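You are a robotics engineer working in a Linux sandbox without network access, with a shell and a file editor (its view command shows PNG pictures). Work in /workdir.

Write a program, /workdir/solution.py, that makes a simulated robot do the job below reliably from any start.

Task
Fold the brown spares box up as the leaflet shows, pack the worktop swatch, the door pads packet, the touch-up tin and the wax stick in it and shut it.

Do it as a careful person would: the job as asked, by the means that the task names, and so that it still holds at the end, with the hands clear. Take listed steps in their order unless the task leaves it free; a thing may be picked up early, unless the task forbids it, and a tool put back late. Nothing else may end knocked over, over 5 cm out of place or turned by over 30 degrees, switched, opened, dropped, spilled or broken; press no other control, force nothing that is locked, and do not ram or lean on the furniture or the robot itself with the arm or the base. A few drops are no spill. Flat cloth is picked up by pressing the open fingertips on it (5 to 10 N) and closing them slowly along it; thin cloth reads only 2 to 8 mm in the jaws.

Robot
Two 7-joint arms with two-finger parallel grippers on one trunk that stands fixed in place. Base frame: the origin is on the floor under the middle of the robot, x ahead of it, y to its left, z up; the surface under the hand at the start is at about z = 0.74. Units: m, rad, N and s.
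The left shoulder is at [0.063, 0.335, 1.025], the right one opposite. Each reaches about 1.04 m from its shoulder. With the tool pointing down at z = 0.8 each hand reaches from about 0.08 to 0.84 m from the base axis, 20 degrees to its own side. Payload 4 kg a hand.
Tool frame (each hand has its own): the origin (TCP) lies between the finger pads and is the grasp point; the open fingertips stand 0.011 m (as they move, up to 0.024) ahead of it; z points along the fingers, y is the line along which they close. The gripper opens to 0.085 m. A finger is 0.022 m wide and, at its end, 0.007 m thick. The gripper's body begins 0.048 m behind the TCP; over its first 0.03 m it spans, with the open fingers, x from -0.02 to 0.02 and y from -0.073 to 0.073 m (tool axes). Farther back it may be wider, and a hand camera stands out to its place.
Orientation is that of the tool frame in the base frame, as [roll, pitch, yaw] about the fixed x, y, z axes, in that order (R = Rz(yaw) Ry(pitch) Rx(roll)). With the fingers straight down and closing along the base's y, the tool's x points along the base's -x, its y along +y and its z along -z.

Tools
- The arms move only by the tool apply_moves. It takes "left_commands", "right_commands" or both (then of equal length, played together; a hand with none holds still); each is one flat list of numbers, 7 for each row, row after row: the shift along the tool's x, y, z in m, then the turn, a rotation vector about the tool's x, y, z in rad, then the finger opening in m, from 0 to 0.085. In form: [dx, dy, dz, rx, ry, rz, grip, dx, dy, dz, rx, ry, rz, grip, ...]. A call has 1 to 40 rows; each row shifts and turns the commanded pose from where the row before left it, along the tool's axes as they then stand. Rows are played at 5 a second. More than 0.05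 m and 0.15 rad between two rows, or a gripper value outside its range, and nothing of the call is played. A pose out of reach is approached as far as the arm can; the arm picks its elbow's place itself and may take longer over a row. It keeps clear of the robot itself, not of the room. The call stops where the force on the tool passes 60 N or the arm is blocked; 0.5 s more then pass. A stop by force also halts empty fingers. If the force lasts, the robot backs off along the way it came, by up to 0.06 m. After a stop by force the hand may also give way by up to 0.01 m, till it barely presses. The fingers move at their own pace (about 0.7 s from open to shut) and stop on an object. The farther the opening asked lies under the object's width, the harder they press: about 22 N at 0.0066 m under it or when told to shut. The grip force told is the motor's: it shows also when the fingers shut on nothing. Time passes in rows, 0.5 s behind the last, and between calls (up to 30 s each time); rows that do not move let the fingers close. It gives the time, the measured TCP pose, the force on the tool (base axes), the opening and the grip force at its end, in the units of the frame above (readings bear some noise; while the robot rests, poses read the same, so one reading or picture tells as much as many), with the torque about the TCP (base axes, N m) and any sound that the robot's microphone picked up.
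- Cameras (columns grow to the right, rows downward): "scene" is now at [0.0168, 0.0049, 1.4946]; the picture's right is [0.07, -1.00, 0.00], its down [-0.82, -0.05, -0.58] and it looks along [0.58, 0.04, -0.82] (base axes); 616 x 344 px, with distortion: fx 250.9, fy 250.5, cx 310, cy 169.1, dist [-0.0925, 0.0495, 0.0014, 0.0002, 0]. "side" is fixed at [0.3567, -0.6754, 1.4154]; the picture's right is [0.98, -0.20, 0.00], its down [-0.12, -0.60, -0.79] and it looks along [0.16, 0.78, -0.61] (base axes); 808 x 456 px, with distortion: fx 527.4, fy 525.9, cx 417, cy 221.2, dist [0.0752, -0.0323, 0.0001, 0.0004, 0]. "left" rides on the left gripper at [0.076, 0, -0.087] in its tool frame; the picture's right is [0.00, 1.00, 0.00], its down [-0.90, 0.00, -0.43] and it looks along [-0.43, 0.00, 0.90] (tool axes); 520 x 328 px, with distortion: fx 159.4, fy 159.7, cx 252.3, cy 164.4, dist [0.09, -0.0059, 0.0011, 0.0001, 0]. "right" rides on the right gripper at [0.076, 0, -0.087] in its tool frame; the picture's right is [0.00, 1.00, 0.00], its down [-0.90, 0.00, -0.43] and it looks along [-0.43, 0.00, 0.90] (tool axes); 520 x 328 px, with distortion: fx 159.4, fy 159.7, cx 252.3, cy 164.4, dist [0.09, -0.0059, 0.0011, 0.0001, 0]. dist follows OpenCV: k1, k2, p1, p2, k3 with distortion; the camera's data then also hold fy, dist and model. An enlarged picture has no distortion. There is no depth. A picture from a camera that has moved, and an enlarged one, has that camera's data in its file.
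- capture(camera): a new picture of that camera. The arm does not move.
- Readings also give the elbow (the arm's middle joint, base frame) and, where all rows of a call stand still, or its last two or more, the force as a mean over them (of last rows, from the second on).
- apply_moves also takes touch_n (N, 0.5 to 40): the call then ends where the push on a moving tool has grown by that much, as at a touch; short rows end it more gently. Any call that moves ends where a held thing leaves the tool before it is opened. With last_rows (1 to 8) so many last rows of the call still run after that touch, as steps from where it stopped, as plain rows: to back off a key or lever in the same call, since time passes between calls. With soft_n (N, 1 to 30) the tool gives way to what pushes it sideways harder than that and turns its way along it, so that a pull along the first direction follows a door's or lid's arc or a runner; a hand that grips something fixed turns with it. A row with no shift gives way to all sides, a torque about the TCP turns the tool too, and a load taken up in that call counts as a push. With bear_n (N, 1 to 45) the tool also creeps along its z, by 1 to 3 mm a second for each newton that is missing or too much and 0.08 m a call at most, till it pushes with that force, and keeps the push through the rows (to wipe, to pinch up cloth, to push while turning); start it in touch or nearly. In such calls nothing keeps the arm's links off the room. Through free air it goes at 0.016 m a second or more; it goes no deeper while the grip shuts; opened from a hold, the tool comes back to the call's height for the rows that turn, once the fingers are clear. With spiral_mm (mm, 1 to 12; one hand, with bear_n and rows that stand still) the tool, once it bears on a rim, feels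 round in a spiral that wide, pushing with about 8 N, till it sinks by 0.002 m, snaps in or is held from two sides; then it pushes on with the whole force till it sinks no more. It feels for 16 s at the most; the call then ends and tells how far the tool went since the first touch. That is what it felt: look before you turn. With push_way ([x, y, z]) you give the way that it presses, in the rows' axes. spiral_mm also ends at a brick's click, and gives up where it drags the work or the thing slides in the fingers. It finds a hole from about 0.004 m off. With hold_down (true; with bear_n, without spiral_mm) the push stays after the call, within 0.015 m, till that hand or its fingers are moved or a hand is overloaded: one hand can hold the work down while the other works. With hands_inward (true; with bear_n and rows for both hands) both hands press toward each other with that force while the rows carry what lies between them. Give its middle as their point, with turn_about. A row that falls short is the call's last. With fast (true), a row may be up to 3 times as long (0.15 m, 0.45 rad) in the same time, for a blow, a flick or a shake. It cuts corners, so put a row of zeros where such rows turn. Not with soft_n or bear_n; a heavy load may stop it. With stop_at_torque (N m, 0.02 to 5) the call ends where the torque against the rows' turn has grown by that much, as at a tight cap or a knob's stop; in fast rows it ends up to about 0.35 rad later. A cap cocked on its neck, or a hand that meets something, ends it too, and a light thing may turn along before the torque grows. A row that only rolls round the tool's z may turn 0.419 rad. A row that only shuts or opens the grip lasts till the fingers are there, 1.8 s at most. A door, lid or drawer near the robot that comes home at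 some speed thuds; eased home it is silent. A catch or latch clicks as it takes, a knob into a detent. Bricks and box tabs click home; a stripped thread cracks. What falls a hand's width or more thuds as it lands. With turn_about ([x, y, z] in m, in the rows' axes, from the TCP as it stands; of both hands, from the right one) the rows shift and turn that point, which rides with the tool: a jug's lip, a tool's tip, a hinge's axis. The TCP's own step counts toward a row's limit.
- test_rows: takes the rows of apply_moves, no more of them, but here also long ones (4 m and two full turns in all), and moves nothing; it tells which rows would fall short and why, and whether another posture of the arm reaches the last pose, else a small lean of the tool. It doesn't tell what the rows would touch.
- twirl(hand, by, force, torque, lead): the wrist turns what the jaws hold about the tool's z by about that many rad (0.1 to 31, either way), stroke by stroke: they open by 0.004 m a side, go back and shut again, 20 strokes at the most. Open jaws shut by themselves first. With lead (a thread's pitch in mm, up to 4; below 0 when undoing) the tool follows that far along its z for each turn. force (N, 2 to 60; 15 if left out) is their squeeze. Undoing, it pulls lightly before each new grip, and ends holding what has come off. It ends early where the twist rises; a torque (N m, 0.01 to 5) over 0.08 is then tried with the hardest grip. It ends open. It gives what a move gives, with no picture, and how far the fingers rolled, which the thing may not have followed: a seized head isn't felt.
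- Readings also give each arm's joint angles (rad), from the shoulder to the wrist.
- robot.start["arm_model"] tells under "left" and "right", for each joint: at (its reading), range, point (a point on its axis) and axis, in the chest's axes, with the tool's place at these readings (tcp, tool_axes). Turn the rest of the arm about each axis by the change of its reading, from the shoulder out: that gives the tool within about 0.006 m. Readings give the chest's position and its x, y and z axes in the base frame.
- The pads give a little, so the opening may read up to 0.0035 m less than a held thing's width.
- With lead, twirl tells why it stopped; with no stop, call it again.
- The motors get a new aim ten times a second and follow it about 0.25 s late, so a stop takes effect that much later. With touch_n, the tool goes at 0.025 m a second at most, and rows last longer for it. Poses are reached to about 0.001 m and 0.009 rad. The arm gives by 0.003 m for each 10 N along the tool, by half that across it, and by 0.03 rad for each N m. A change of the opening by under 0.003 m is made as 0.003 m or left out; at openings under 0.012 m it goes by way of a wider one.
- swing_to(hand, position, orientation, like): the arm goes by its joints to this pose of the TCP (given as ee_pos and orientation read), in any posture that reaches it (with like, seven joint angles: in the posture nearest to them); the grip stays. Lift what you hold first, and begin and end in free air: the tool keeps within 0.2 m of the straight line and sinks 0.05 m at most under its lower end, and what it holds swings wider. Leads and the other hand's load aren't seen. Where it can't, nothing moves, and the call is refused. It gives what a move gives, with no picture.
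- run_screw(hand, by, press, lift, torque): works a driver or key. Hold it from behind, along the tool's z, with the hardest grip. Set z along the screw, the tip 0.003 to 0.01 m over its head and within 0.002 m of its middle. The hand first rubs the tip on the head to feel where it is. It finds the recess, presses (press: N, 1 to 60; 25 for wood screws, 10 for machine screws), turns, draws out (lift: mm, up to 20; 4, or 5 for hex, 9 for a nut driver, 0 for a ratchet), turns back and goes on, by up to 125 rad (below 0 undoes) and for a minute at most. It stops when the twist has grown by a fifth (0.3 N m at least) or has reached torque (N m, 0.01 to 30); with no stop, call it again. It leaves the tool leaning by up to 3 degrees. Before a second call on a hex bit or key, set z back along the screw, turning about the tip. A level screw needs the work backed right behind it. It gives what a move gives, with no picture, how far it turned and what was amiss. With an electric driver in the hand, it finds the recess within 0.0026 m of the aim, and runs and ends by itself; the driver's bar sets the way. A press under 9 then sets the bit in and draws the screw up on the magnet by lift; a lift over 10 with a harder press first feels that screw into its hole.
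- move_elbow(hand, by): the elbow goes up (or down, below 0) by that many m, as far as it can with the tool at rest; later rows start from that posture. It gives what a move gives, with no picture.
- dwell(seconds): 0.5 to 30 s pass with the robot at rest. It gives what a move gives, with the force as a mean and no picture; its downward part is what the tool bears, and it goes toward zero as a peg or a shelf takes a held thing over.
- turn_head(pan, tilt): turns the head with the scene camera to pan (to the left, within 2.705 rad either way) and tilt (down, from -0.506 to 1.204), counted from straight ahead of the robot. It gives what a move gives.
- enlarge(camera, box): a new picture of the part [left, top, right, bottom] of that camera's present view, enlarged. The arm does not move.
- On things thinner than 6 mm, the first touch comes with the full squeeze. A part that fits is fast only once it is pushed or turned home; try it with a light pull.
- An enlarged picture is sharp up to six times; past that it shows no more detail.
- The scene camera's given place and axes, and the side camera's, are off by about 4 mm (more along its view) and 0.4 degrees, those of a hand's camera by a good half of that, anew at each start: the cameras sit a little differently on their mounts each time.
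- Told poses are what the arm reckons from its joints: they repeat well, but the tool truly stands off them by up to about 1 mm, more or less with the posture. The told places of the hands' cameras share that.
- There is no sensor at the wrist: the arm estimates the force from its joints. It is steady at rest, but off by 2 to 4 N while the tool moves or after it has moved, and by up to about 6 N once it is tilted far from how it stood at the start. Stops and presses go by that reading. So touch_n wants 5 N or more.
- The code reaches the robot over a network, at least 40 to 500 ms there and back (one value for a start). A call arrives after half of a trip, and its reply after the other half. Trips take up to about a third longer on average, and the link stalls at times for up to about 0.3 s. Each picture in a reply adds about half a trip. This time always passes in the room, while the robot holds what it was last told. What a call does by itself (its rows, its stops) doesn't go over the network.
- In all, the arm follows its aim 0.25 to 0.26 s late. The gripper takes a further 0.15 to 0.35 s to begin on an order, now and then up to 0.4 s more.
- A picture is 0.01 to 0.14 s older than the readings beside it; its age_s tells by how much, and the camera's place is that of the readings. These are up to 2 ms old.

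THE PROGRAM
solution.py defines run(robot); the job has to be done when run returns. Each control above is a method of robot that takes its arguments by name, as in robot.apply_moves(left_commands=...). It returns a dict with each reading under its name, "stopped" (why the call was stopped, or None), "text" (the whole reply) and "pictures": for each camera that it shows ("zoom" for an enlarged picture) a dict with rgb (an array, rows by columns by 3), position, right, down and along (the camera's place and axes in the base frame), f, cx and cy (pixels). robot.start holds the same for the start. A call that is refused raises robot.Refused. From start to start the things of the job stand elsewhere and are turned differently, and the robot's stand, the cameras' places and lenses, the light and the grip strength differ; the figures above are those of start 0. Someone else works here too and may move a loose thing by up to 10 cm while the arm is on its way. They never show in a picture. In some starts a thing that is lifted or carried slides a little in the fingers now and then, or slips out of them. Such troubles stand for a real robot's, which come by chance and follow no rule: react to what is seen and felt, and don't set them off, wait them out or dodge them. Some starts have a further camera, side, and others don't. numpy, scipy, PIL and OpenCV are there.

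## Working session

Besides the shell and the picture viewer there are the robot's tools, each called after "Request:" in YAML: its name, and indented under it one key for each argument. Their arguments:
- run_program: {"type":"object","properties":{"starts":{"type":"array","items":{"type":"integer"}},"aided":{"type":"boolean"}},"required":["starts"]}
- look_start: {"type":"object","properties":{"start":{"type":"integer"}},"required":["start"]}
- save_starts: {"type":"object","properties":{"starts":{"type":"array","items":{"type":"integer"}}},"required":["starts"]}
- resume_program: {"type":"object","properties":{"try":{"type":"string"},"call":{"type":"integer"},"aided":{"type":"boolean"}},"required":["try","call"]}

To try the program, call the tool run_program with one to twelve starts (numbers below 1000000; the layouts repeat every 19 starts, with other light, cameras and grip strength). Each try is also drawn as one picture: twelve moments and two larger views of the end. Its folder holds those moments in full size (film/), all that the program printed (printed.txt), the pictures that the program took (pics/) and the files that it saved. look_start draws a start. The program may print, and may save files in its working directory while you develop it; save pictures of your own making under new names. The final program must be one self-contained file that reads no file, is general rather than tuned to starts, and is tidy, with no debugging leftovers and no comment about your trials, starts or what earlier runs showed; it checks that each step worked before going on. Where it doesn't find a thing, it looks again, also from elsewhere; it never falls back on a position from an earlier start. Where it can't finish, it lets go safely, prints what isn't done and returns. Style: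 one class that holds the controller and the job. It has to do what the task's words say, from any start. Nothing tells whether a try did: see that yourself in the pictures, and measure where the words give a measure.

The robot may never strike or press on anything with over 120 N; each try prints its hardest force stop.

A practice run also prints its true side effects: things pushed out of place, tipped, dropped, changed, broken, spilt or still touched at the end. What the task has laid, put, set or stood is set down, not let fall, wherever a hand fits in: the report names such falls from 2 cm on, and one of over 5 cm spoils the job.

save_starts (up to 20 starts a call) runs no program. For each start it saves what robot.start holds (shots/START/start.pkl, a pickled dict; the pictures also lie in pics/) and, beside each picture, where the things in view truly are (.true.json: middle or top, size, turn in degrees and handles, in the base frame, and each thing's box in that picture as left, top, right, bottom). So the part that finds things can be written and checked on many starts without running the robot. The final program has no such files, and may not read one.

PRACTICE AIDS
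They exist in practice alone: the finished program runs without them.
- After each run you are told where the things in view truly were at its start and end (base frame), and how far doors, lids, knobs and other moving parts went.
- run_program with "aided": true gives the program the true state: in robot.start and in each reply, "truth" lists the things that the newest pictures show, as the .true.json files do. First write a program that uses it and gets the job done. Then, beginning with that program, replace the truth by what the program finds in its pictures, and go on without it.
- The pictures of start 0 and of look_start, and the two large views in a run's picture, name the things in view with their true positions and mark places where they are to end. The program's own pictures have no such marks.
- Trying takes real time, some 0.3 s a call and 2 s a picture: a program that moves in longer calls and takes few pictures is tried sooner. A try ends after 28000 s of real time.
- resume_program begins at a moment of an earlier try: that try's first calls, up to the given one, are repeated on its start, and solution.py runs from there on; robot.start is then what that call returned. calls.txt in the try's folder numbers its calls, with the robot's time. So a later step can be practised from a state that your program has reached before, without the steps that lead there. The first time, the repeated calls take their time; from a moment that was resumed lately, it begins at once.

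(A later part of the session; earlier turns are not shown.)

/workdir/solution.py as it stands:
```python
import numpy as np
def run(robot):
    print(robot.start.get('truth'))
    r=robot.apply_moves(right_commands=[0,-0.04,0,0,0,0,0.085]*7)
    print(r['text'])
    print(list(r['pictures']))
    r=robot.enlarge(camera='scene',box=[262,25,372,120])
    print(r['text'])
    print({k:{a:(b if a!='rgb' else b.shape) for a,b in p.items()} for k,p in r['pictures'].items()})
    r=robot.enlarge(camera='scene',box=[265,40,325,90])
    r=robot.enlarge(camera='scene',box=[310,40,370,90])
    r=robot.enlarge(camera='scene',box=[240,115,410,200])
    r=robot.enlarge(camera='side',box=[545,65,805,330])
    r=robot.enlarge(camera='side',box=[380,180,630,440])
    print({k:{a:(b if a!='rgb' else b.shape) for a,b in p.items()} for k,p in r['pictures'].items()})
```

View /workdir/runs/002_start0/pics/002_zoom.png

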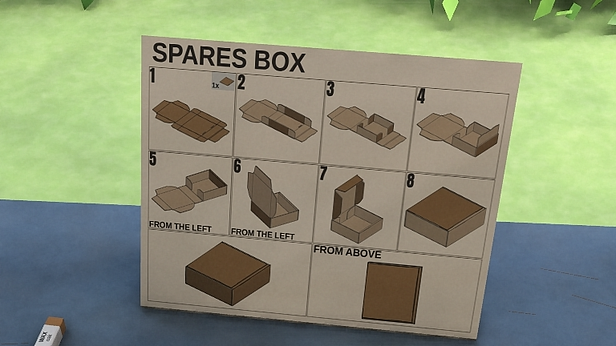

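View /workdir/runs/002_start0/pics/003_zoom.png

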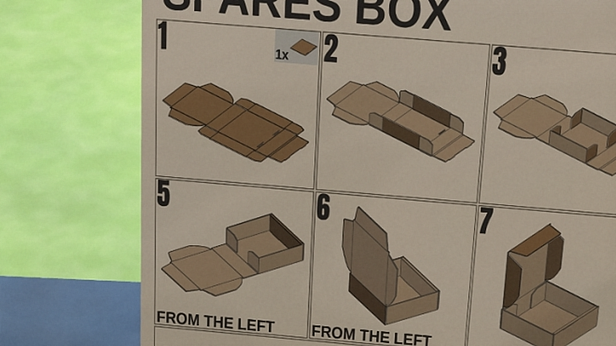

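View /workdir/runs/002_start0/pics/004_zoom.png

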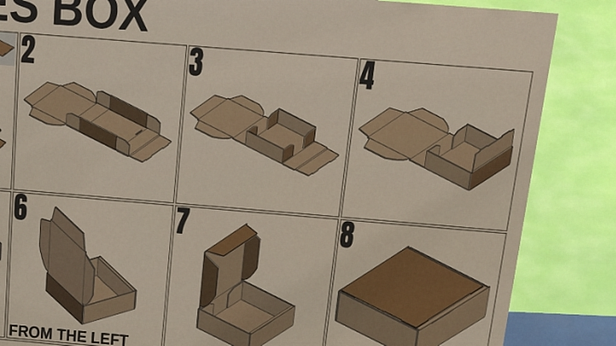

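View /workdir/runs/002_start0/pics/005_zoom.png

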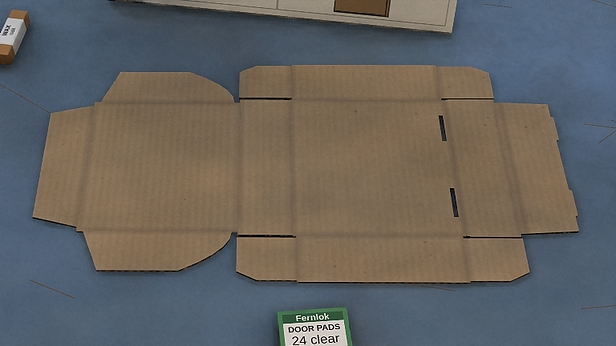

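View /workdir/runs/002_start0/pics/007_zoom.png

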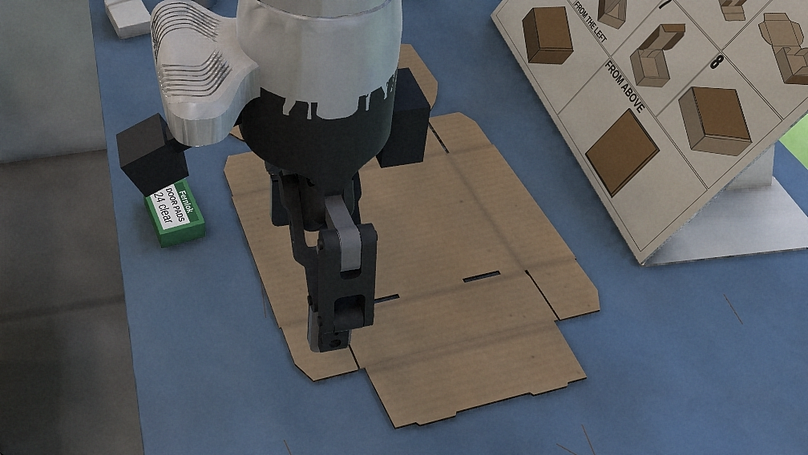

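```bash
mkdir -p /workdir/dev; cd /workdir; cat > dev/util.py <<'EOF'
import numpy as np, json, cv2, pickle
from PIL import Image
def loadpic(base):
    p=json.load(open(base+'.json')); p['rgb']=np.array(Image.open(base+'.png').convert('RGB'))
    for k in ('position','right','down','along'): p[k]=np.array(p[k])
    return p
def project(p,P):
    d=np.asarray(P,float)-p['position']
    z=d@p['along']; x=d@p['right']/z; y=d@p['down']/z
    if 'dist' in p:
        k1,k2,p1,p2,k3=p['dist']; r2=x*x+y*y; g=1+k1*r2+k2*r2*r2+k3*r2**3
        x,y=x*g+2*p1*x*y+p2*(r2+2*x*x), y*g+p1*(r2+2*y*y)+2*p2*x*y
    return np.stack([p['f']*x+p['cx'],p.get('fy',p['f'])*y+p['cy']],-1)
def rect(p,c,yaw,xr,yr,res,z=0.743):
    # rows: box x, cols: box y
    xs=np.arange(xr[0],xr[1],res); ys=np.arange(yr[0],yr[1],res)
    X,Y=np.meshgrid(xs,ys,indexing='ij'); ca,sa=np.cos(yaw),np.sin(yaw)
    P=np.stack([c[0]+ca*X-sa*Y,c[1]+sa*X+ca*Y,np.full_like(X,z)],-1)
    uv=project(p,P).astype(np.float32)
    return cv2.remap(p['rgb'],uv[...,0],uv[...,1],cv2.INTER_CUBIC)
EOF
python3 -c "
import sys; sys.path.insert(0,'dev')
from util import *
p=loadpic('runs/002_start0/pics/005_zoom')
res=0.0004
im=rect(p,(0.621,-0.083),np.radians(4),(-0.18,0.18),(-0.24,0.38),res).copy()
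for y in np.arange(-0.24,0.38,0.02):
    c=int(round((y+0.24)/res)); cv2.line(im,(c,0),(c,15),(255,255,0)); cv2.putText(im,'%d'%round(y*1000),(c-15,30),0,0.4,(255,255,0))
for x in np.arange(-0.18,0.18,0.02):
    c=int(round((x+0.18)/res)); cv2.line(im,(0,c),(15,c),(255,255,0)); cv2.putText(im,'%d'%round(x*1000),(18,c+4),0,0.4,(255,255,0))
Image.fromarray(im).save('/tmp/r.png')
"; python3 -c "
import json,glob,numpy as np
from collections import defaultdict
D=defaultdict(list)
for i in range(19):
    T={}
    for f in glob.glob(f'shots/{i}/pics/*.true.json'):
        for t in json.load(open(f))['things']: T[t['name']]=t
    b=T['brown spares box']; 
    a=np.array(T['brown spares box lid flap']['pivot'])-np.array(T['brown spares box inner wall']['pivot'])
    yaw=np.arctan2(a[1],a[0])-np.pi/2
    R=np.array([[np.cos(yaw),-np.sin(yaw),0],[np.sin(yaw),np.cos(yaw),0],[0,0,1]])
    for n,t in T.items():
        if n.startswith('brown'):
            for k in ('centre','pivot','top'):
                if k in t: D[n,k].append(R.T@(np.array(t[k])-b['centre']))
            if 'handles' in t: D[n,'h'].append(R.T@(np.array(t['handles'][0])-b['centre']))
for k,v in sorted(D.items()): print(k,len(v),np.round(np.mean(v,0)*1000,1),np.round(np.std(v,0)*1000,1))
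"
```

```text
Traceback (most recent call last):
  File "<string>", line 10, in <module>
    a=np.array(T['brown spares box lid flap']['pivot'])-np.array(T['brown spares box inner wall']['pivot'])
               ~^^^^^^^^^^^^^^^^^^^^^^^^^^^^^
KeyError: 'brown spares box lid flap'
```

View /tmp/r.png

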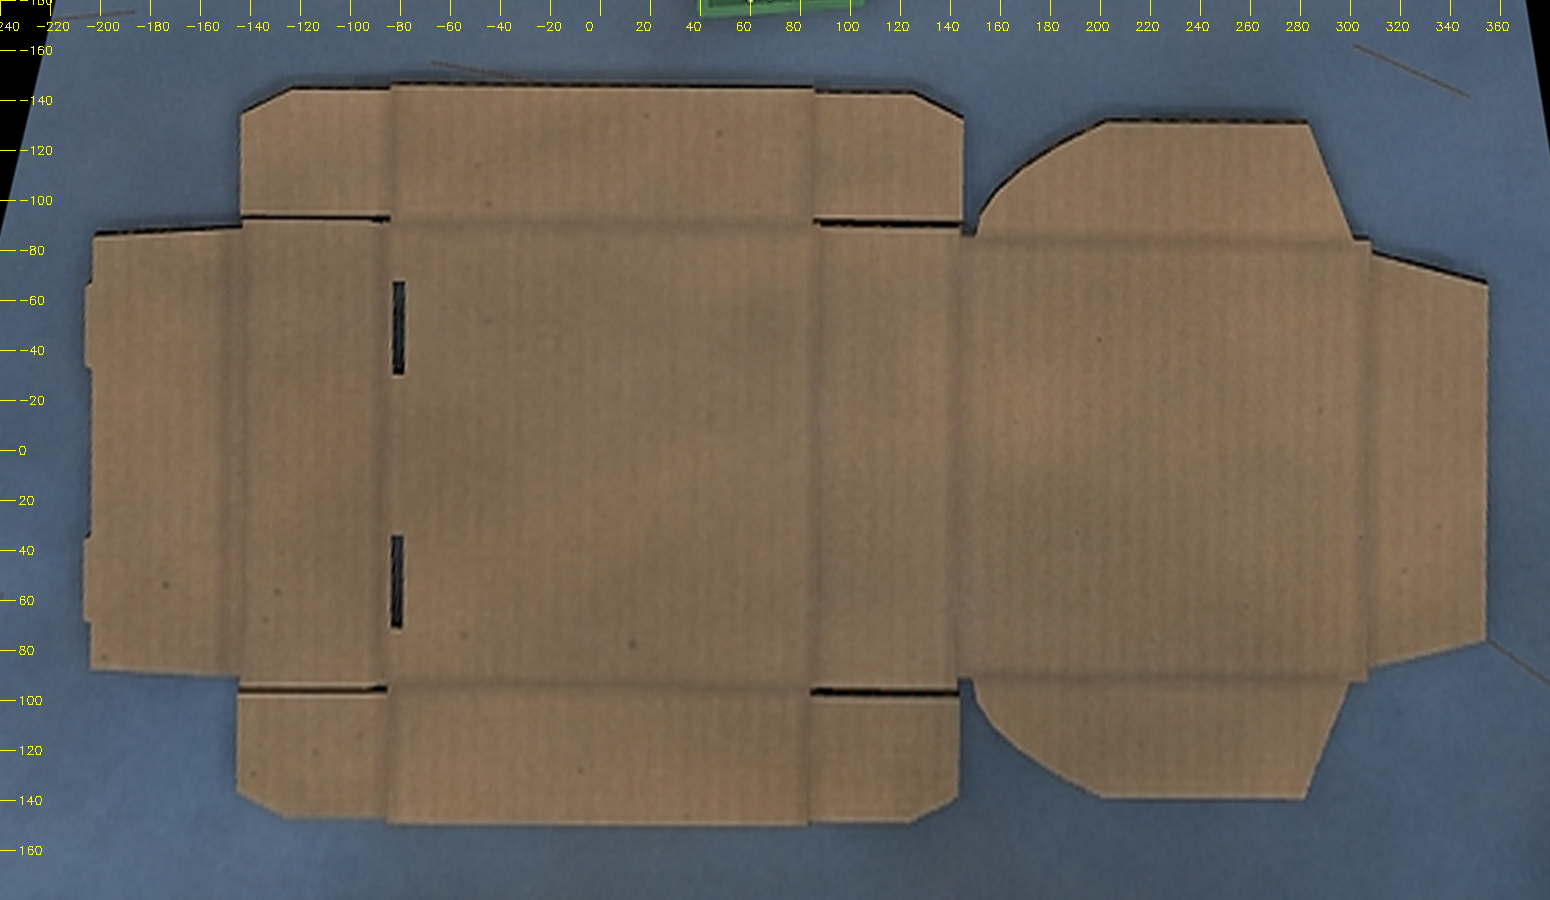

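```bash
cd /workdir; python3 -c "
import json,glob,numpy as np
from collections import defaultdict
D=defaultdict(list)
for i in range(19):
    T={}
    for f in glob.glob(f'shots/{i}/pics/*.true.json'):
        for t in json.load(open(f))['things']: T[t['name']]=t
    b=T['brown spares box']; 
    a=np.array(T['brown spares box lid']['centre'])-np.array(T['brown spares box front wall']['centre'])
    yaw=np.arctan2(a[1],a[0])-np.pi/2
    R=np.array([[np.cos(yaw),-np.sin(yaw),0],[np.sin(yaw),np.cos(yaw),0],[0,0,1]])
    for n,t in T.items():
        if n.startswith('brown'):
            for k in ('centre','pivot','top'):
                if k in t: D[n,k].append(R.T@(np.array(t[k])-b['centre']))
            if 'handles' in t: D[n,'h'].append(R.T@(np.array(t['handles'][0])-b['centre']))
for k,v in sorted(D.items()): print(k,len(v),np.round(np.mean(v,0)*1000,1),np.round(np.std(v,0)*1000,1))
"
```

```text
Traceback (most recent call last):
  File "<string>", line 10, in <module>
    a=np.array(T['brown spares box lid']['centre'])-np.array(T['brown spares box front wall']['centre'])
                                                             ~^^^^^^^^^^^^^^^^^^^^^^^^^^^^^^^
KeyError: 'brown spares box front wall'
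```

View /workdir/runs/002_start0/film.png

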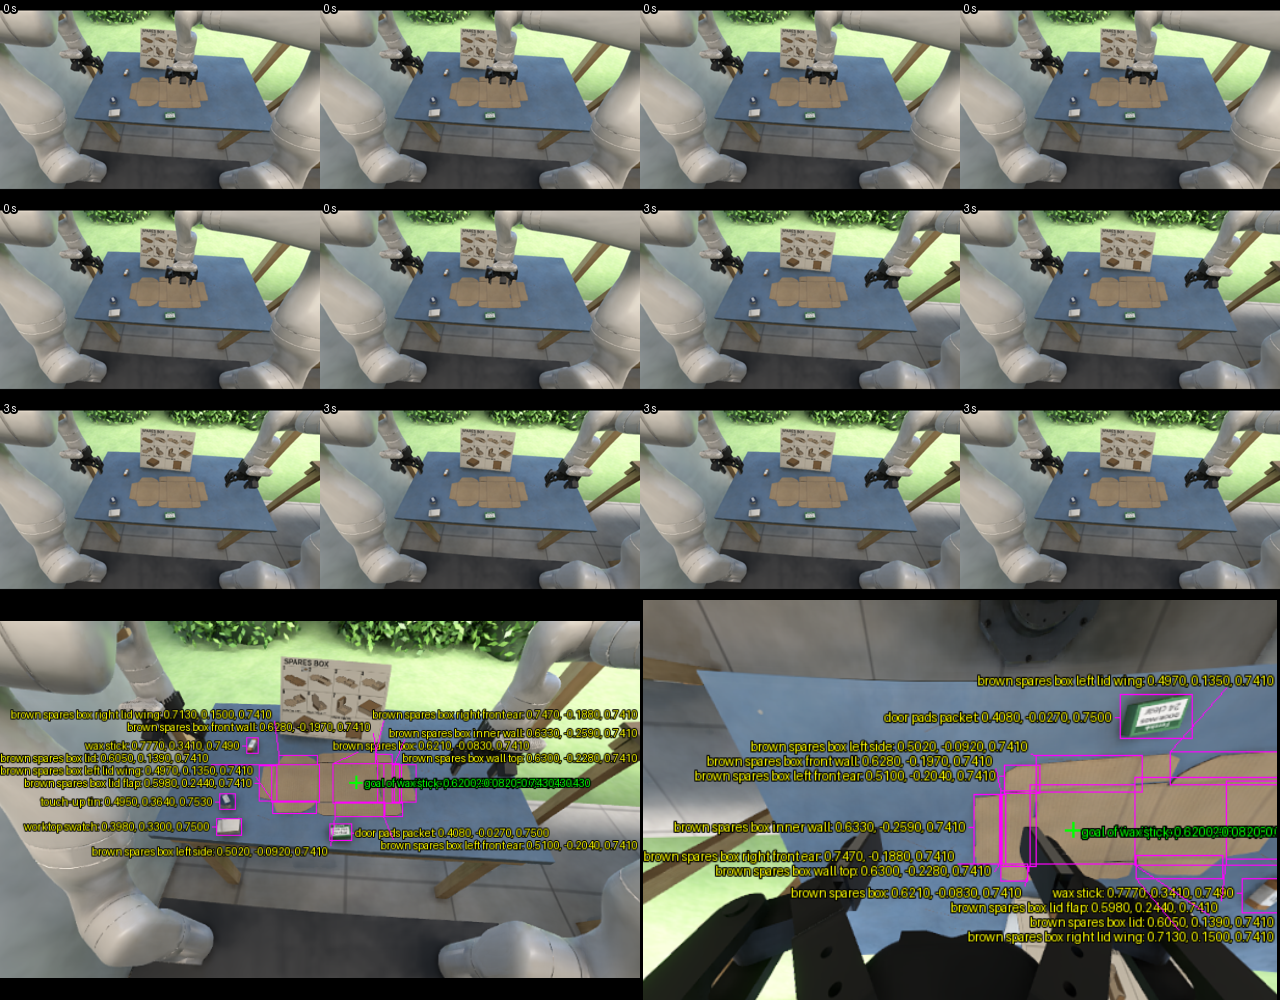

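```bash
cd /workdir; python3 -c "
import json,glob,numpy as np
from collections import defaultdict
D=defaultdict(list)
for i in range(19):
    T={}
    for f in glob.glob(f'shots/{i}/pics/*.true.json'):
        for t in json.load(open(f))['things']: T[t['name']]=t
    b=T['brown spares box']; 
    pts=[np.array(T['brown spares box '+n]['centre']) for n in ('inner wall','wall top','front wall') if 'brown spares box '+n in T]+[np.array(b['centre'])]+[np.array(T['brown spares box '+n]['centre']) for n in ('back wall','lid','lid flap') if 'brown spares box '+n in T]
    a=pts[-1]-pts[0]
    yaw=np.arctan2(a[1],a[0])-np.pi/2
    R=np.array([[np.cos(yaw),-np.sin(yaw),0],[np.sin(yaw),np.cos(yaw),0],[0,0,1]])
    for n,t in T.items():
        if n.startswith('brown'):
            for k in ('centre','pivot','top'):
                if k in t: D[n,k].append(R.T@(np.array(t[k])-b['centre']))
            if 'handles' in t: D[n,'h'].append(R.T@(np.array(t['handles'][0])-b['centre']))
for k,v in sorted(D.items()): print(k,len(v),np.round(np.mean(v,0)*1000,1),np.round(np.std(v,0)*1000,1))
"
```

```text
('brown spares box', 'centre') 19 [0. 0. 0.] [0. 0. 0.]
('brown spares box back wall', 'centre') 18 [  0.2 114.3   0. ] [0.3 0.3 0. ]
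('brown spares box back wall', 'pivot') 18 [ 0.1 86.7  0. ] [0.5 0.3 0. ]
('brown spares box front wall', 'centre') 15 [  -0.  -114.1    0. ] [0.5 0.4 0. ]
('brown spares box front wall', 'pivot') 15 [ -0.  -86.6   0. ] [0.4 0.5 0. ]
('brown spares box inner wall', 'centre') 18 [ 1.000e-01 -1.755e+02  0.000e+00] [0.4 0.4 0. ]
('brown spares box inner wall', 'h') 18 [ 1.000e-01 -1.947e+02  0.000e+00] [0.5 0.4 0. ]
('brown spares box inner wall', 'pivot') 18 [ 1.000e-01 -1.483e+02  0.000e+00] [0.5 0.3 0. ]
('brown spares box inside', 'top') 19 [0.1 1.9 2. ] [0.5 0.4 0. ]
('brown spares box left back ear', 'centre') 11 [-119.2  112.8    0. ] [0.3 0.4 0. ]
('brown spares box left back ear', 'h') 11 [-108.2  135.1    0. ] [0.6 0.5 0. ]
('brown spares box left back ear', 'pivot') 11 [-119.8   83.2    0. ] [0.4 0.4 0. ]
('brown spares box left front ear', 'centre') 6 [-118.8 -112.4    0. ] [0.5 0.3 0. ]
('brown spares box left front ear', 'h') 6 [-108.3 -135.1    0. ] [0.6 0.5 0. ]
('brown spares box left front ear', 'pivot') 6 [-119.6  -83.     0. ] [0.4 0.4 0. ]
('brown spares box left lid wing', 'centre') 10 [-108.4  226.8    0. ] [0.5 0.4 0. ]
('brown spares box left lid wing', 'h') 10 [-125.9  239.8    0. ] [0.5 0.5 0. ]
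('brown spares box left lid wing', 'pivot') 10 [-87.  223.3   0. ] [0.4 0.5 0. ]
('brown spares box left side', 'centre') 6 [-1.192e+02  1.000e-01  0.000e+00] [0.2 0.4 0. ]
('brown spares box left side', 'pivot') 6 [-91.5   0.    0. ] [0.5 0.3 0. ]
('brown spares box lid', 'centre') 19 [  0.  223.3   0. ] [0.5 0.3 0. ]
('brown spares box lid', 'pivot') 19 [1.000e-01 1.417e+02 0.000e+00] [0.3 0.4 0. ]
('brown spares box lid flap', 'centre') 13 [2.000e-01 3.277e+02 0.000e+00] [0.4 0.3 0. ]
('brown spares box lid flap', 'h') 13 [1.000e-01 3.436e+02 0.000e+00] [0.4 0.4 0. ]
('brown spares box lid flap', 'pivot') 13 [1.000e-01 3.047e+02 0.000e+00] [0.5 0.5 0. ]
('brown spares box right back ear', 'centre') 15 [119.  112.7   0. ] [0.4 0.4 0. ]
('brown spares box right back ear', 'h') 15 [114.8 135.3   0. ] [0.4 0.4 0. ]
('brown spares box right back ear', 'pivot') 15 [119.8  83.3   0. ] [0.5 0.4 0. ]
('brown spares box right front ear', 'centre') 14 [ 119.1 -112.6    0. ] [0.4 0.4 0. ]
('brown spares box right front ear', 'h') 14 [ 114.9 -135.1    0. ] [0.5 0.3 0. ]
('brown spares box right front ear', 'pivot') 14 [119.8 -83.3   0. ] [0.5 0.2 0. ]
('brown spares box right lid wing', 'centre') 15 [108.5 226.8   0. ] [0.4 0.3 0. ]
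('brown spares box right lid wing', 'h') 15 [126.1 239.8   0. ] [0.4 0.4 0. ]
('brown spares box right lid wing', 'pivot') 15 [ 87.1 223.4   0. ] [0.3 0.3 0. ]
('brown spares box right side', 'centre') 12 [ 1.192e+02 -1.000e-01  0.000e+00] [0.5 0.5 0. ]
('brown spares box right side', 'pivot') 12 [91.7  0.1  0. ] [0.4 0.4 0. ]
('brown spares box wall top', 'centre') 18 [ 1.00e-01 -1.45e+02  0.00e+00] [0.5 0.4 0. ]
('brown spares box wall top', 'pivot') 18 [ 1.000e-01 -1.416e+02  0.000e+00] [0.4 0.3 0. ]
```

```bash
cd /workdir
cat > dev/lib.py <<'EOF'
import numpy as np, cv2, time
from scipy.spatial.transform import Rotation as Rot
np.set_printoptions(precision=4,suppress=True,linewidth=200)
def Rz(a): return Rot.from_euler('z',a,degrees=True).as_matrix()
def Rx(a): return Rot.from_euler('x',a,degrees=True).as_matrix()
def Ry(a): return Rot.from_euler('y',a,degrees=True).as_matrix()
DOWN=np.diag([-1.,1,-1])
def tiplen(w):
    return 0.011+0.013*(1-(w/0.085)**2)
class C:
    def __init__(s,robot):
        s.r=robot; s.last=robot.start; s.cmd={}; s.grip={}; s.T={}
        for h in ('left','right'):
            s.cmd[h]=s.meas(h); s.grip[h]=min(0.085,max(0,s.last[h+'_width']))
        s.truth(robot.start)
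    def truth(s,r):
        t=r.get('truth') or []
        if isinstance(t,dict): t=t.get('things',[])
        for x in t: s.T[x['name'].replace('brown spares box ','')]=x
        return t
    def meas(s,h):
        return np.array(s.last[h+'_ee_pos']),Rot.from_euler('xyz',s.last[h+'_orientation']).as_matrix()
    def go(s,left=None,right=None,step=0.04,turn=0.13,**kw):
        """each: list of (pos,R,grip) waypoints; equal length"""
        W={h:w for h,w in (('left',left),('right',right)) if w is not None}
        W={h:([w] if isinstance(w,tuple) else w) for h,w in W.items()}
        n=max(len(w) for w in W.values())
        P={h:[] for h in W}; cur={h:s.cmd[h]+(s.grip[h],) for h in W}
        for i in range(n):
            k=1; tg={}
            for h,w in W.items():
                p,R,g=w[min(i,len(w)-1)]
                tg[h]=(cur[h][0] if p is None else np.array(p),cur[h][1] if R is None else R,cur[h][2] if g is None else g)
                k=max(k,int(np.ceil(np.linalg.norm(tg[h][0]-cur[h][0])/step)),int(np.ceil(Rot.from_matrix(cur[h][1].T@tg[h][1]).magnitude()/turn)))
            for h in W:
                rv=Rot.from_matrix(cur[h][1].T@tg[h][1]).as_rotvec()
                for j in range(1,k+1):
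                    P[h].append((cur[h][0]+(tg[h][0]-cur[h][0])*j/k,cur[h][1]@Rot.from_rotvec(rv*j/k).as_matrix(),tg[h][2]))
                cur[h]=tg[h]
        N=len(next(iter(P.values())))
        for a in range(0,N,40):
            args={}
            for h in W:
                p,R=s.cmd[h]; rows=[]
                for q,Q,g in P[h][a:a+40]:
                    rows+=list(R.T@(q-p))+list(Rot.from_matrix(R.T@Q).as_rotvec())+[g]; p,R=q,Q
                args[h+'_commands']=[float(x) for x in rows]; s.cmd[h]=(p,R); s.grip[h]=g
            r=s.last=s.r.apply_moves(**args,**kw)
            extra=[l for l in r['text'].split('\n') if not l.startswith(('time_s','left_','right_','chest','head'))]
            if extra: print('   !',' | '.join(extra))
            if r['stopped'] or 'bear_n' in kw or 'soft_n' in kw:
                for h in W: s.cmd[h]=s.meas(h)
                if r['stopped']: break
        return r
    def box(s,c=None,yaw=None):
        if c is None:
            b=s.T['brown spares box']; c=b['centre']; yaw=b['yaw']
        s.c=np.array([c[0],c[1],0.74]); s.B=Rz(yaw); s.yaw=yaw
    def P(s,x,y,z): return s.c+s.B@np.array([x,y,z])/1000
    def inb(s,p): return (s.B.T@(np.array(p)-s.c)*1000).round(1)
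    def show(s,tag=''):
        o='%s t=%.1f'%(tag,s.last['time_s'])
        for h in ('left','right'):
            p,R=s.meas(h)
            o+=' | %s %s e%s F%s w%.1f'%(h[0],s.inb(p),(s.inb(p)-s.inb(s.cmd[h][0])).round(1),(s.B.T@np.array(s.last[h+'_ft_force'])).round(1),s.last[h+'_width']*1000)
        print(o)
    def look(s,tag='',cam='side',at=(0,30,30),half=0.22):
        p=s.r.start['pictures'].get(cam) if cam in s.r.start['pictures'] else None
        if p is None:
            p=s.r.capture(camera=cam)['pictures'][cam]; s.r.start['pictures'][cam]=p
        d=s.P(*at)-p['position']; z=d@p['along']
        u=p['cx']+p['f']*(d@p['right'])/z; v=p['cy']+p['f']*(d@p['down'])/z; w=p['f']*half/z; hh=w*0.56
        H,Wd=p['rgb'].shape[:2]
        r=s.r.enlarge(camera=cam,box=[int(max(0,u-w)),int(max(0,v-hh)),int(min(Wd,u+w)),int(min(H,v+hh))])
        t=s.truth(r)
        b=[x for x in t if x['name']=='brown spares box']
        print('  LOOK',tag,(s.inb(b[0]['centre']),round(b[0]['yaw']-s.yaw,1),b[0].get('tilt')) if b else '',{x['name'][17:]:x['now'] for x in t if 'now' in x})
        return r
EOF
cat > dev/e1.py <<'EOF'
def run(robot):
    s=C(robot); s.box()
    D=s.B@DOWN
    s.go(left=(s.P(0,120,120),D,0),right=(s.P(-170,0,120),D,0))
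    s.show('above')
    s.go(left=(s.P(0,70,40),D,0),right=(s.P(-160,-20,40),D,0))
    s.show('low')
    s.go(left=(s.P(0,70,15),D,0),touch_n=6,step=0.002); s.show('touch l')
    s.go(left=(None,None,0)); s.show('zero')
    s.go(right=(s.P(-162,-20,15),D,0),touch_n=6,step=0.002); s.show('touch r')
    s.look('touch')
    zt=s.inb(s.meas('right')[0])[2]
    s.go(left=[(None,None,0)]*5,bear_n=15,hold_down=True); s.show('bear')
    s.go(right=(s.P(-162,-20,zt+1.5),D,0)); s.show()
    for x in (-159,-158,-157,-156):
        s.go(right=(s.P(x,-20,zt+1.5),D,0)); s.show('x%d'%x)
    s.look('edge')
    for a in (5,10,20,40):
        t=np.radians(a)
        s.go(right=(s.P(-91.6-11-53.5*np.cos(t),-20,zt+1.5+53.5*np.sin(t)),D,0),step=0.003); s.show('a%d'%a)
        s.look('a%d'%a)
EOF
cat dev/lib.py dev/e1.py > solution.py; python3 -c "import mujoco" 
```

```text
(no output)
```

Request:
run_program:
  starts: [0]
  aided: true

```text
start 0: the program ran to its end; ended at 25 s after 21 calls; force stops 0; side effects: none; picture: runs/003_start0/film.png
truly, at the start (base frame, m): brown spares box middle [0.621, -0.083, 0.741], turned 4.0 degrees; worktop swatch middle [0.398, 0.33, 0.75], turned 101.0 degrees; brown spares box inside top [0.62, -0.082, 0.743], turned 4.0 degrees; door pads packet middle [0.408, -0.027, 0.75], turned -81.0 degrees; touch-up tin middle [0.495, 0.364, 0.753], turned -145.0 degrees; wax stick middle [0.777, 0.341, 0.749], turned -5.0 degrees; brown spares box left side middle [0.502, -0.092, 0.741], turned to 0.0 degrees (shut 90.0, open 0.0); brown spares box left back ear middle [0.494, 0.021, 0.741], turned to 0.0 degrees (shut 90.0, open 0.0); brown spares box left front ear middle [0.51, -0.204, 0.741], turned to -0.0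 degrees (shut 90.0, open 0.0); brown spares box back wall middle [0.613, 0.031, 0.741], turned to -0.0 degrees (shut 90.0, open 0.0); brown spares box left lid wing middle [0.497, 0.135, 0.741], turned to 0.0 degrees (shut 90.0, open 0.0); brown spares box lid flap middle [0.598, 0.244, 0.741], turned to 0.0 degrees (shut 90.0, open 0.0); brown spares box front wall middle [0.628, -0.197, 0.741], turned to -0.0 degrees (shut 90.0, open 0.0); brown spares box wall top middle [0.63, -0.228, 0.741], turned to -0.0 degrees (shut 90.0, open 0.0); brown spares box lid middle [0.605, 0.139, 0.741], turned to 0.0 degrees (shut 90.0, open 0.0); brown spares box inner wall middle [0.633, -0.259, 0.741], turned to -0.0 degrees (shut 90.0, open 0.0)
truly, at the end (base frame, m): brown spares box middle [0.621, -0.083, 0.741], turned 4.0 degrees; worktop swatch middle [0.398, 0.33, 0.75], turned 101.0 degrees; brown spares box inside top [0.62, -0.082, 0.743], turned 4.0 degrees; door pads packet middle [0.408, -0.027, 0.75], turned -81.0 degrees; touch-up tin middle [0.495, 0.364, 0.753], turned -145.0 degrees; wax stick middle [0.777, 0.341, 0.749], turned -5.0 degrees; brown spares box back wall middle [0.613, 0.031, 0.741], turned to -0.0 degrees (shut 90.0, open 0.0); brown spares box lid middle [0.605, 0.139, 0.741], turned to 0.0 degrees (shut 90.0, open 0.0); brown spares box left back ear middle [0.494, 0.021, 0.741], turned to 0.0 degrees (shut 90.0, open 0.0); brown spares box right back ear middle [0.732, 0.037, 0.741], turned to 0.0 degrees (shut 90.0, open 0.0); brown spares box left side middle [0.502, -0.092, 0.741], turned to 0.0 degrees (shut 90.0, open 0.0); brown spares box left lid wing middle [0.497, 0.135, 0.741], turned to 0.0 degrees (shut 90.0, open 0.0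); brown spares box right lid wing middle [0.713, 0.15, 0.741], turned to 0.0 degrees (shut 90.0, open 0.0); brown spares box right side middle [0.739, -0.075, 0.741], turned to 0.0 degrees (shut 90.0, open 0.0); brown spares box left front ear middle [0.51, -0.204, 0.741], turned to -0.0 degrees (shut 90.0, open 0.0); brown spares box lid flap middle [0.598, 0.244, 0.741], turned to 0.0 degrees (shut 90.0, open 0.0)
truly, parts that move: brown spares box left side turns from 90 (shut) to 0 (open) degrees: 0 at the start, 0 to 0 on the way, 0 at the end; brown spares box left back ear turns from 90 (shut) to 0 (open) degrees: 0 at the start, 0 to 0 on the way, 0 at the end; brown spares box left front ear turns from 90 (shut) to 0 (open) degrees: -0 at the start, -0 to -0 on the way, -0 at the end; brown spares box back wall turns from 90 (shut) to 0 (open) degrees: -0 at the start, -0 to -0 on the way, -0 at the end; brown spares box left lid wing turns from 90 (shut) to 0 (open) degrees: 0 at the start, 0 to 0 on the way, 0 at the end; brown spares box lid flap turns from 90 (shut) to 0 (open) degrees: 0 at the start, 0 to 0 on the way, 0 at the end; brown spares box front wall turns from 90 (shut) to 0 (open) degrees: -0 at the start, -0 to -0 on the way, -0 at the end; brown spares box wall top turns from 90 (shut) to 0 (open) degrees: -0 at the start, -0 to -0 on the way, -0 at the end
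 joints allow a turn about the tool's z of: [6.283, -1.396]
x-157 t=18.3 | l [ -1.  121.5  60.7] e[  0.5   0.5 -15. ] F[-0.6 -0.4  0.8] w0.0 | r [-164.3   -7.1  124. ] e[-7.3 12.9 53.8] F[-0.1  1.6 -0.6] w0.0
   ! right joints allow a turn about the tool's z of: [6.283, -1.396]
x-156 t=19.1 | l [ -1.  121.5  60.8] e[  0.5   0.5 -14.9] F[-0.4 -0.6  0.7] w0.0 | r [-163.4   -7.   123.5] e[-7.4 13.  53.3] F[-0.   1.3 -0.8] w0.0
  LOOK edge (array([0., 0., 1.]), 0.0, 0) {'back wall': -0.0, 'lid': 0.0, 'left side': 0.0, 'left back ear': 0.0, 'right back ear': 0.0, 'left lid wing': 0.0, 'right lid wing': 0.0, 'left front ear': -0.0, 'right side': 0.0, 'lid flap': 0.0}
   ! right joints allow a turn about the tool's z of: [6.283, -1.396]
a5 t=20.3 | l [ -1.  121.5  60.7] e[  0.5   0.5 -15. ] F[-0.4 -0.5  0.8] w0.0 | r [-163.2   -7.1  128.7] e[-7.3 12.9 53.8] F[ 0.2  0.6 -0.6] w0.0
  LOOK a5 (array([0., 0., 1.]), 0.0, 0) {'back wall': -0.0, 'lid': 0.0, 'left back ear': 0.0, 'right back ear': 0.0, 'left side': 0.0, 'left lid wing': 0.0, 'right lid wing': 0.0, 'left front ear': -0.0, 'right side': 0.0, 'lid flap': 0.0}
   ! right joints allow a turn about the tool's z of: [6.283, -1.396]
a10 t=21.5 | l [ -1.  121.5  60.8] e[  0.5   0.5 -14.9] F[-0.6 -0.6  0.8] w0.0 | r [-162.1   -7.1  133.5] e[-6.8 12.9 54. ] F[ 0.5  1.  -0.5] w0.0
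  LOOK a10 (array([0., 0., 1.]), 0.0, 0) {'back wall': -0.0, 'lid': 0.0, 'left back ear': 0.0, 'right back ear': 0.0, 'left side': 0.0, 'left lid wing': 0.0, 'right lid wing': 0.0, 'left front ear': -0.0, 'right side': 0.0, 'lid flap': 0.0}
   ! right joints allow a turn about the tool's z of: [0.524, -1.396]
a20 t=23.0 | l [ -1.  121.5  60.8] e[  0.5   0.5 -14.9] F[-0.3 -0.5  0.7] w0.0 | r [-160.3   -7.2  142.4] e[-7.4 12.8 53.9] F[-0.   1.1 -0.7] w0.0
  LOOK a20 (array([0., 0., 1.]), 0.0, 0) {'back wall': -0.0, 'lid': 0.0, 'left back ear': 0.0, 'right back ear': 0.0, 'left side': 0.0, 'left lid wing': 0.0, 'right lid wing': 0.0, 'left front ear': -0.0, 'right side': 0.0, 'lid flap': 0.0}
   ! right joints allow a turn about the tool's z of: [0.349, -1.222]
a40 t=25.1 | l [ -1.  121.5  60.7] e[  0.5   0.5 -15. ] F[-0.3 -0.5  0.7] w0.0 | r [-150.6   -7.   158.7] e[-7.  13.  54.1] F[ 0.2  2.3 -1.8] w0.0
  LOOK a40 (array([0., 0., 1.]), 0.0, 0) {'back wall': -0.0, 'lid': 0.0, 'left back ear': 0.0, 'right back ear': 0.0, 'left side': 0.0, 'left lid wing': 0.0, 'right lid wing': 0.0, 'right side': 0.0, 'left front ear': -0.0, 'lid flap': 0.0}
```

```bash
cd /workdir; head -20 runs/003_start0/printed.txt | cut -c1-420
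```

```text
   ! left joints allow a turn about the tool's z of: [6.109, 0.0] | right joints allow a turn about the tool's z of: [6.283, -1.396]
above t=5.0 | l [ -1.6 120.9 119.5] e[-1.6  0.9 -0.5] F[-0.8 -0.3  1.2] w0.0 | r [-170.4   -0.5  119.9] e[-0.4 -0.5 -0.1] F[ 0.3  2.  -1.2] w0.0
   ! left hand out of reach, approached as far as the arm can: row 1 (row 1: joint 7 at its end (1 is at the shoulder); short by 0.032 m and 0.017 rad) | left joints allow a turn about the tool's z of: [6.109, 0.0] | right joints allow a turn about the tool's z of: [6.283, -1.396]
low t=5.9 | l [ -1.2 121.2 119.9] e[-1.2 51.2 79.9] F[-0.6 -0.7  1.5] w0.0 | r [-166.9   -6.6   93.5] e[-6.9 13.4 53.5] F[-0.7  1.6 -0.4] w0.0
   ! left joints allow a turn about the tool's z of: [6.109, 0.0]
touch l t=9.1 | l [ -1.5 120.9  94.6] e[-1.5 50.9 79.6] F[-0.3 -1.4  0.9] w0.0 | r [-166.9   -6.6   93.7] e[-6.9 13.4 53.7] F[-0.8  1.6 -0.2] w0.0
   ! left joints allow a turn about the tool's z of: [6.109, 0.0]
zero t=9.9 | l [ -1.5 120.9  95.2] e[-1.5 50.9 80.2] F[-0.3 -1.1  1.1] w0.0 | r [-166.9   -6.6   93.7] e[-6.9 13.4 53.7] F[-0.8  1.6 -0.2] w0.0
   ! right joints allow a turn about the tool's z of: [5.061, -1.396]
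touch r t=13.1 | l [ -1.5 121.   95.1] e[-1.5 51.  80.1] F[-0.4 -1.5  1.1] w0.0 | r [-168.8   -6.9   68.7] e[-6.8 13.1 53.7] F[ 0.2  0.9 -0.7] w0.0
  LOOK touch (array([0., 0., 1.]), 0.0, 0) {'left side': 0.0, 'back wall': -0.0, 'left front ear': -0.0, 'lid': 0.0, 'left back ear': 0.0, 'right back ear': 0.0, 'left lid wing': 0.0, 'right lid wing': 0.0, 'right side': 0.0, 'front wall': -0.0}
   ! left joints allow a turn about the tool's z of: [6.109, 0.0]
bear t=14.8 | l [ -1.5 121.   75.7] e[0. 0. 0.] F[-0.2  0.1  2. ] w0.0 | r [-168.8   -7.    68.8] e[-6.8 13.  53.8] F[-0.   0.8 -0.7] w0.0
   ! right joints allow a turn about the tool's z of: [6.283, -1.396]
 t=15.9 | l [ -1.1 121.4  62.5] e[  0.4   0.4 -13.2] F[0.1 0.1 1. ] w0.0 | r [-169.5   -7.4  124. ] e[-7.5 12.6 53.8] F[-0.1  1.7 -0.6] w0.0
   ! right joints allow a turn about the tool's z of: [6.283, -1.396]
x-159 t=16.7 | l [ -1.  121.5  60.7] e[  0.5   0.5 -15. ] F[-0.4 -0.5  1.2] w0.0 | r [-166.5   -7.   123.9] e[-7.5 13.  53.7] F[ 0.6  1.7 -1.6] w0.0
   ! right joints allow a turn about the tool's z of: [6.283, -1.396]
x-158 t=17.5 | l [ -0.9 121.4  60.8] e[  0.6   0.4 -14.9] F[-0.4 -0.3  0.9] w0.0 | r [-165.6   -7.   123.8] e[-7.6 13.  53.6] F[ 0.5  1.3 -1.8] w0.0
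   ! right joints allow a turn about the tool's z of: [6.283, -1.396]
```

```bash
cd /workdir; python3 - <<'EOF'
s=open('dev/lib.py').read()
s=s.replace("""'chest','head'))]""","""'chest','head','left joints','right joints'))]""")
s=s.replace("""            if r['stopped'] or 'bear_n'""","""            if 'out of reach' in r['text']: raise RuntimeError('reach')
            if r['stopped'] or 'bear_n'""")
s=s.replace("class C:","""def AZ(a): return Rz(a-180)@DOWN
class C:""")
open('dev/lib.py','w').write(s)
EOF
cat > dev/e1.py <<'EOF'
def run(robot):
    s=C(robot); s.box()
    D=s.B@DOWN; L=s.B@AZ(90)
    s.go(left=(s.P(0,120,120),L,0),right=(s.P(-170,0,120),D,0))
    s.show('above')
    s.go(left=(s.P(0,70,40),L,0),right=(s.P(-160,-20,40),D,0))
    s.show('low')
    s.go(left=(s.P(0,70,15),L,0),touch_n=6,step=0.002); s.show('touch l')
    s.go(left=(None,None,0)); s.show('zero')
    s.go(right=(s.P(-162,-20,15),D,0),touch_n=6,step=0.002); s.show('touch r')
    s.look('touch')
    zt=s.inb(s.meas('right')[0])[2]
    s.go(left=[(None,None,0)]*5,bear_n=15,hold_down=True); s.show('bear')
    s.go(right=(s.P(-162,-20,zt+1.5),D,0)); s.show()
    for x in (-159,-158,-157,-156):
        s.go(right=(s.P(x,-20,zt+1.5),D,0)); s.show('x%d'%x)
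    s.look('edge')
    for a in (5,10,20,40):
        t=np.radians(a)
        s.go(right=(s.P(-91.6-11-53.5*np.cos(t),-20,zt+1.5+53.5*np.sin(t)),D,0),step=0.003); s.show('a%d'%a)
        s.look('a%d'%a)
EOF
cat dev/lib.py dev/e1.py > solution.py
```

```text
(no output)
```

Request:
run_program:
  starts: [0]
  aided: true

```text
start 0: the program ran to its end; ended at 22 s after 21 calls; force stops 0; side effects: spares box is still touched; picture: runs/004_start0/film.png
truly, at the start (base frame, m): brown spares box middle [0.621, -0.083, 0.741], turned 4.0 degrees; worktop swatch middle [0.398, 0.33, 0.75], turned 101.0 degrees; brown spares box inside top [0.62, -0.082, 0.743], turned 4.0 degrees; door pads packet middle [0.408, -0.027, 0.75], turned -81.0 degrees; touch-up tin middle [0.495, 0.364, 0.753], turned -145.0 degrees; wax stick middle [0.777, 0.341, 0.749], turned -5.0 degrees; brown spares box left side middle [0.502, -0.092, 0.741], turned to 0.0 degrees (shut 90.0, open 0.0); brown spares box left back ear middle [0.494, 0.021, 0.741], turned to 0.0 degrees (shut 90.0, open 0.0); brown spares box left front ear middle [0.51, -0.204, 0.741], turned to -0.0 degrees (shut 90.0, open 0.0); brown spares box back wall middle [0.613, 0.031, 0.741], turned to -0.0 degrees (shut 90.0, open 0.0); brown spares box left lid wing middle [0.497, 0.135, 0.741], turned to 0.0 degrees (shut 90.0, open 0.0); brown spares box lid flap middle [0.598, 0.244, 0.741], turned to 0.0 degrees (shut 90.0, open 0.0); brown spares box front wall middle [0.628, -0.197, 0.741], turned to -0.0 degrees (shut 90.0, open 0.0); brown spares box wall top middle [0.63, -0.228, 0.741], turned to -0.0 degrees (shut 90.0, open 0.0); brown spares box lid middle [0.605,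 0.139, 0.741], turned to 0.0 degrees (shut 90.0, open 0.0); brown spares box inner wall middle [0.633, -0.259, 0.741], turned to -0.0 degrees (shut 90.0, open 0.0)
truly, at the end (base frame, m): brown spares box middle [0.622, -0.084, 0.741], turned 4.0 degrees; worktop swatch middle [0.398, 0.33, 0.75], turned 101.0 degrees; brown spares box inside top [0.622, -0.083, 0.743], turned 4.0 degrees; door pads packet middle [0.424, -0.091, 0.75], turned -84.0 degrees; touch-up tin middle [0.495, 0.364, 0.753], turned -145.0 degrees; wax stick middle [0.777, 0.341, 0.749], turned -5.0 degrees; brown spares box back wall middle [0.614, 0.03, 0.741], turned to 0.0 degrees (shut 90.0, open 0.0); brown spares box left side middle [0.503, -0.092, 0.742], turned to 0.2 degrees (shut 90.0, open 0.0); brown spares box left front ear middle [0.511, -0.205, 0.742], turned to 0.0 degrees (shut 90.0, open 0.0); brown spares box right back ear middle [0.733, 0.036, 0.742], turned to 0.0 degrees (shut 90.0, open 0.0); brown spares box left back ear middle [0.496, 0.02, 0.742], turned to 0.0 degrees (shut 90.0, open 0.0); brown spares box right side middle [0.741, -0.076, 0.742], turned to 0.0 degrees (shut 90.0, open 0.0); brown spares box lid middle [0.607, 0.138, 0.741], turned to -0.0 degrees (shut 90.0, open 0.0); brown spares box front wall middle [0.63, -0.198, 0.742], turned to -0.0 degrees (shut 90.0, open 0.0); brown spares box right lid wing middle [0.715, 0.149, 0.742], turned to 0.0 degrees (shut 90.0, open 0.0); brown spares box left lid wing middle [0.498, 0.135, 0.742], turned to 0.0 degrees (shut 90.0, open 0.0)
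truly, parts that move: brown spares box left side turns from 90 (shut) to 0 (open) degrees: 0 at the start, 0 to 0.2 on the way, 0.2 at the end; brown spares box left back ear turns from 90 (shut) to 0 (open) degrees: 0 at the start, 0 to 0 on the way, 0 at the end; brown spares box left front ear turns from 90 (shut) to 0 (open) degrees: -0 at the start, -0 to -0 on the way, 0 at the end; brown spares box back wall turns from 90 (shut) to 0 (open) degrees: -0 at the start, -0 to -0 on the way, 0 at the end; brown spares box left lid wing turns from 90 (shut) to 0 (open) degrees: 0 at the start, 0 to 0 on the way, 0 at the end; brown spares box lid flap turns from 90 (shut) to 0 (open) degrees: 0 at the start, 0 to 0 on the way, 0 at the end; brown spares box front wall turns from 90 (shut) to 0 (open) degrees: -0 at the start, -0 to -0 on the way, -0 at the end; brown spares box wall top turns from 90 (shut) to 0 (open) degrees: -0 at the start, -0 to -0 on the way, -0 at the end
0
 t=13.0 | l [ 0.9 69.5 26.5] e[0.1 0.  0. ] F[-4.   2.1 14.6] w0.0 | r [-162.3  -19.8   25.5] e[-0.3  0.2  0. ] F[ 0.1  1.2 -0.5] w0.0
x-159 t=13.8 | l [ 0.8 69.4 26.5] e[ 0.  -0.1  0. ] F[-4.2  2.2 14.6] w0.0 | r [-159.2  -20.1   25.5] e[-0.2 -0.1  0. ] F[-0.   2.6 -0.1] w0.0
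x-158 t=14.6 | l [ 0.9 69.4 26.5] e[ 0.1 -0.1  0. ] F[-3.9  2.1 14.6] w0.0 | r [-158.4  -19.9   25.8] e[-0.4  0.1  0.3] F[ 0.1  1.4 -0.5] w0.0
x-157 t=15.4 | l [ 0.9 69.4 26.5] e[ 0.1 -0.1  0. ] F[-3.7  2.2 14.6] w0.0 | r [-156.8  -19.8   25.1] e[ 0.2  0.2 -0.4] F[ 0.1  1.3 -1.3] w0.0
x-156 t=16.2 | l [ 1.  69.3 26.5] e[ 0.2 -0.2  0. ] F[-3.6  0.7 14.5] w0.0 | r [-156.7  -19.9   25.3] e[-0.7  0.1 -0.2] F[-1.3  1.1 -1.1] w0.0
  LOOK edge (array([ 0.9, -1.1,  1. ]), 0.0, 0) {'left side': 0.0, 'back wall': 0.0, 'left front ear': 0.0, 'right back ear': 0.0, 'left back ear': 0.0, 'right side': 0.0, 'lid': -0.0, 'front wall': -0.0, 'right lid wing': 0.0, 'left lid wing': 0.0}
a5 t=17.3 | l [ 1.2 69.3 26.5] e[ 0.4 -0.2  0. ] F[-3.2  0.9 14.3] w0.0 | r [-155.5  -20.    30.2] e[0.4 0.  0. ] F[ 1.   1.2 -1. ] w0.0
  LOOK a5 (array([ 0.9, -1.1,  1. ]), 0.0, 0) {'back wall': 0.0, 'left side': 0.2, 'left front ear': 0.0, 'right back ear': 0.0, 'left back ear': 0.0, 'right side': 0.0, 'lid': -0.0, 'front wall': 0.0, 'right lid wing': 0.0, 'left lid wing': 0.0}
a10 t=18.5 | l [ 1.2 69.1 26.6] e[ 0.4 -0.4  0.1] F[-3.3  0.8 14.4] w0.0 | r [-155.2  -19.8   34.8] e[0.1 0.2 0. ] F[0.9 1.  0.1] w0.0
  LOOK a10 (array([ 0.9, -1.1,  1. ]), 0.0, 0) {'back wall': 0.0, 'left side': 0.2, 'left front ear': 0.0, 'right back ear': 0.0, 'left back ear': 0.0, 'right side': 0.0, 'lid': -0.0, 'front wall': 0.0, 'right lid wing': 0.0, 'left lid wing': 0.0}
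a20 t=20.1 | l [ 1.2 69.1 26.6] e[ 0.4 -0.4  0.1] F[-3.1  0.8 14.2] w0.0 | r [-152.4  -19.6   44.5] e[0.5 0.4 0.7] F[-0.5  1.3 -0.9] w0.0
  LOOK a20 (array([ 0.9, -1.1,  1. ]), 0.0, 0) {'back wall': 0.0, 'left side': 0.2, 'left front ear': 0.0, 'right back ear': 0.0, 'left back ear': 0.0, 'right side': 0.0, 'lid': -0.0, 'front wall': -0.0, 'right lid wing': 0.0, 'left lid wing': 0.0}
a40 t=22.3 | l [ 1.3 69.  26.6] e[ 0.5 -0.5  0.1] F[-3.  1. 14.] w0.0 | r [-143.8  -20.2   60.5] e[-0.2 -0.2  0.6] F[ 0.1  1.4 -0.8] w0.0
  LOOK a40 (array([ 0.9, -1.1,  1. ]), 0.0, 0) {'back wall': 0.0, 'left side': 0.2, 'left front ear': 0.0, 'right back ear': 0.0, 'left back ear': 0.0, 'right side': 0.0, 'lid': -0.0, 'front wall': -0.0, 'right lid wing': 0.0, 'left lid wing': 0.0}
```

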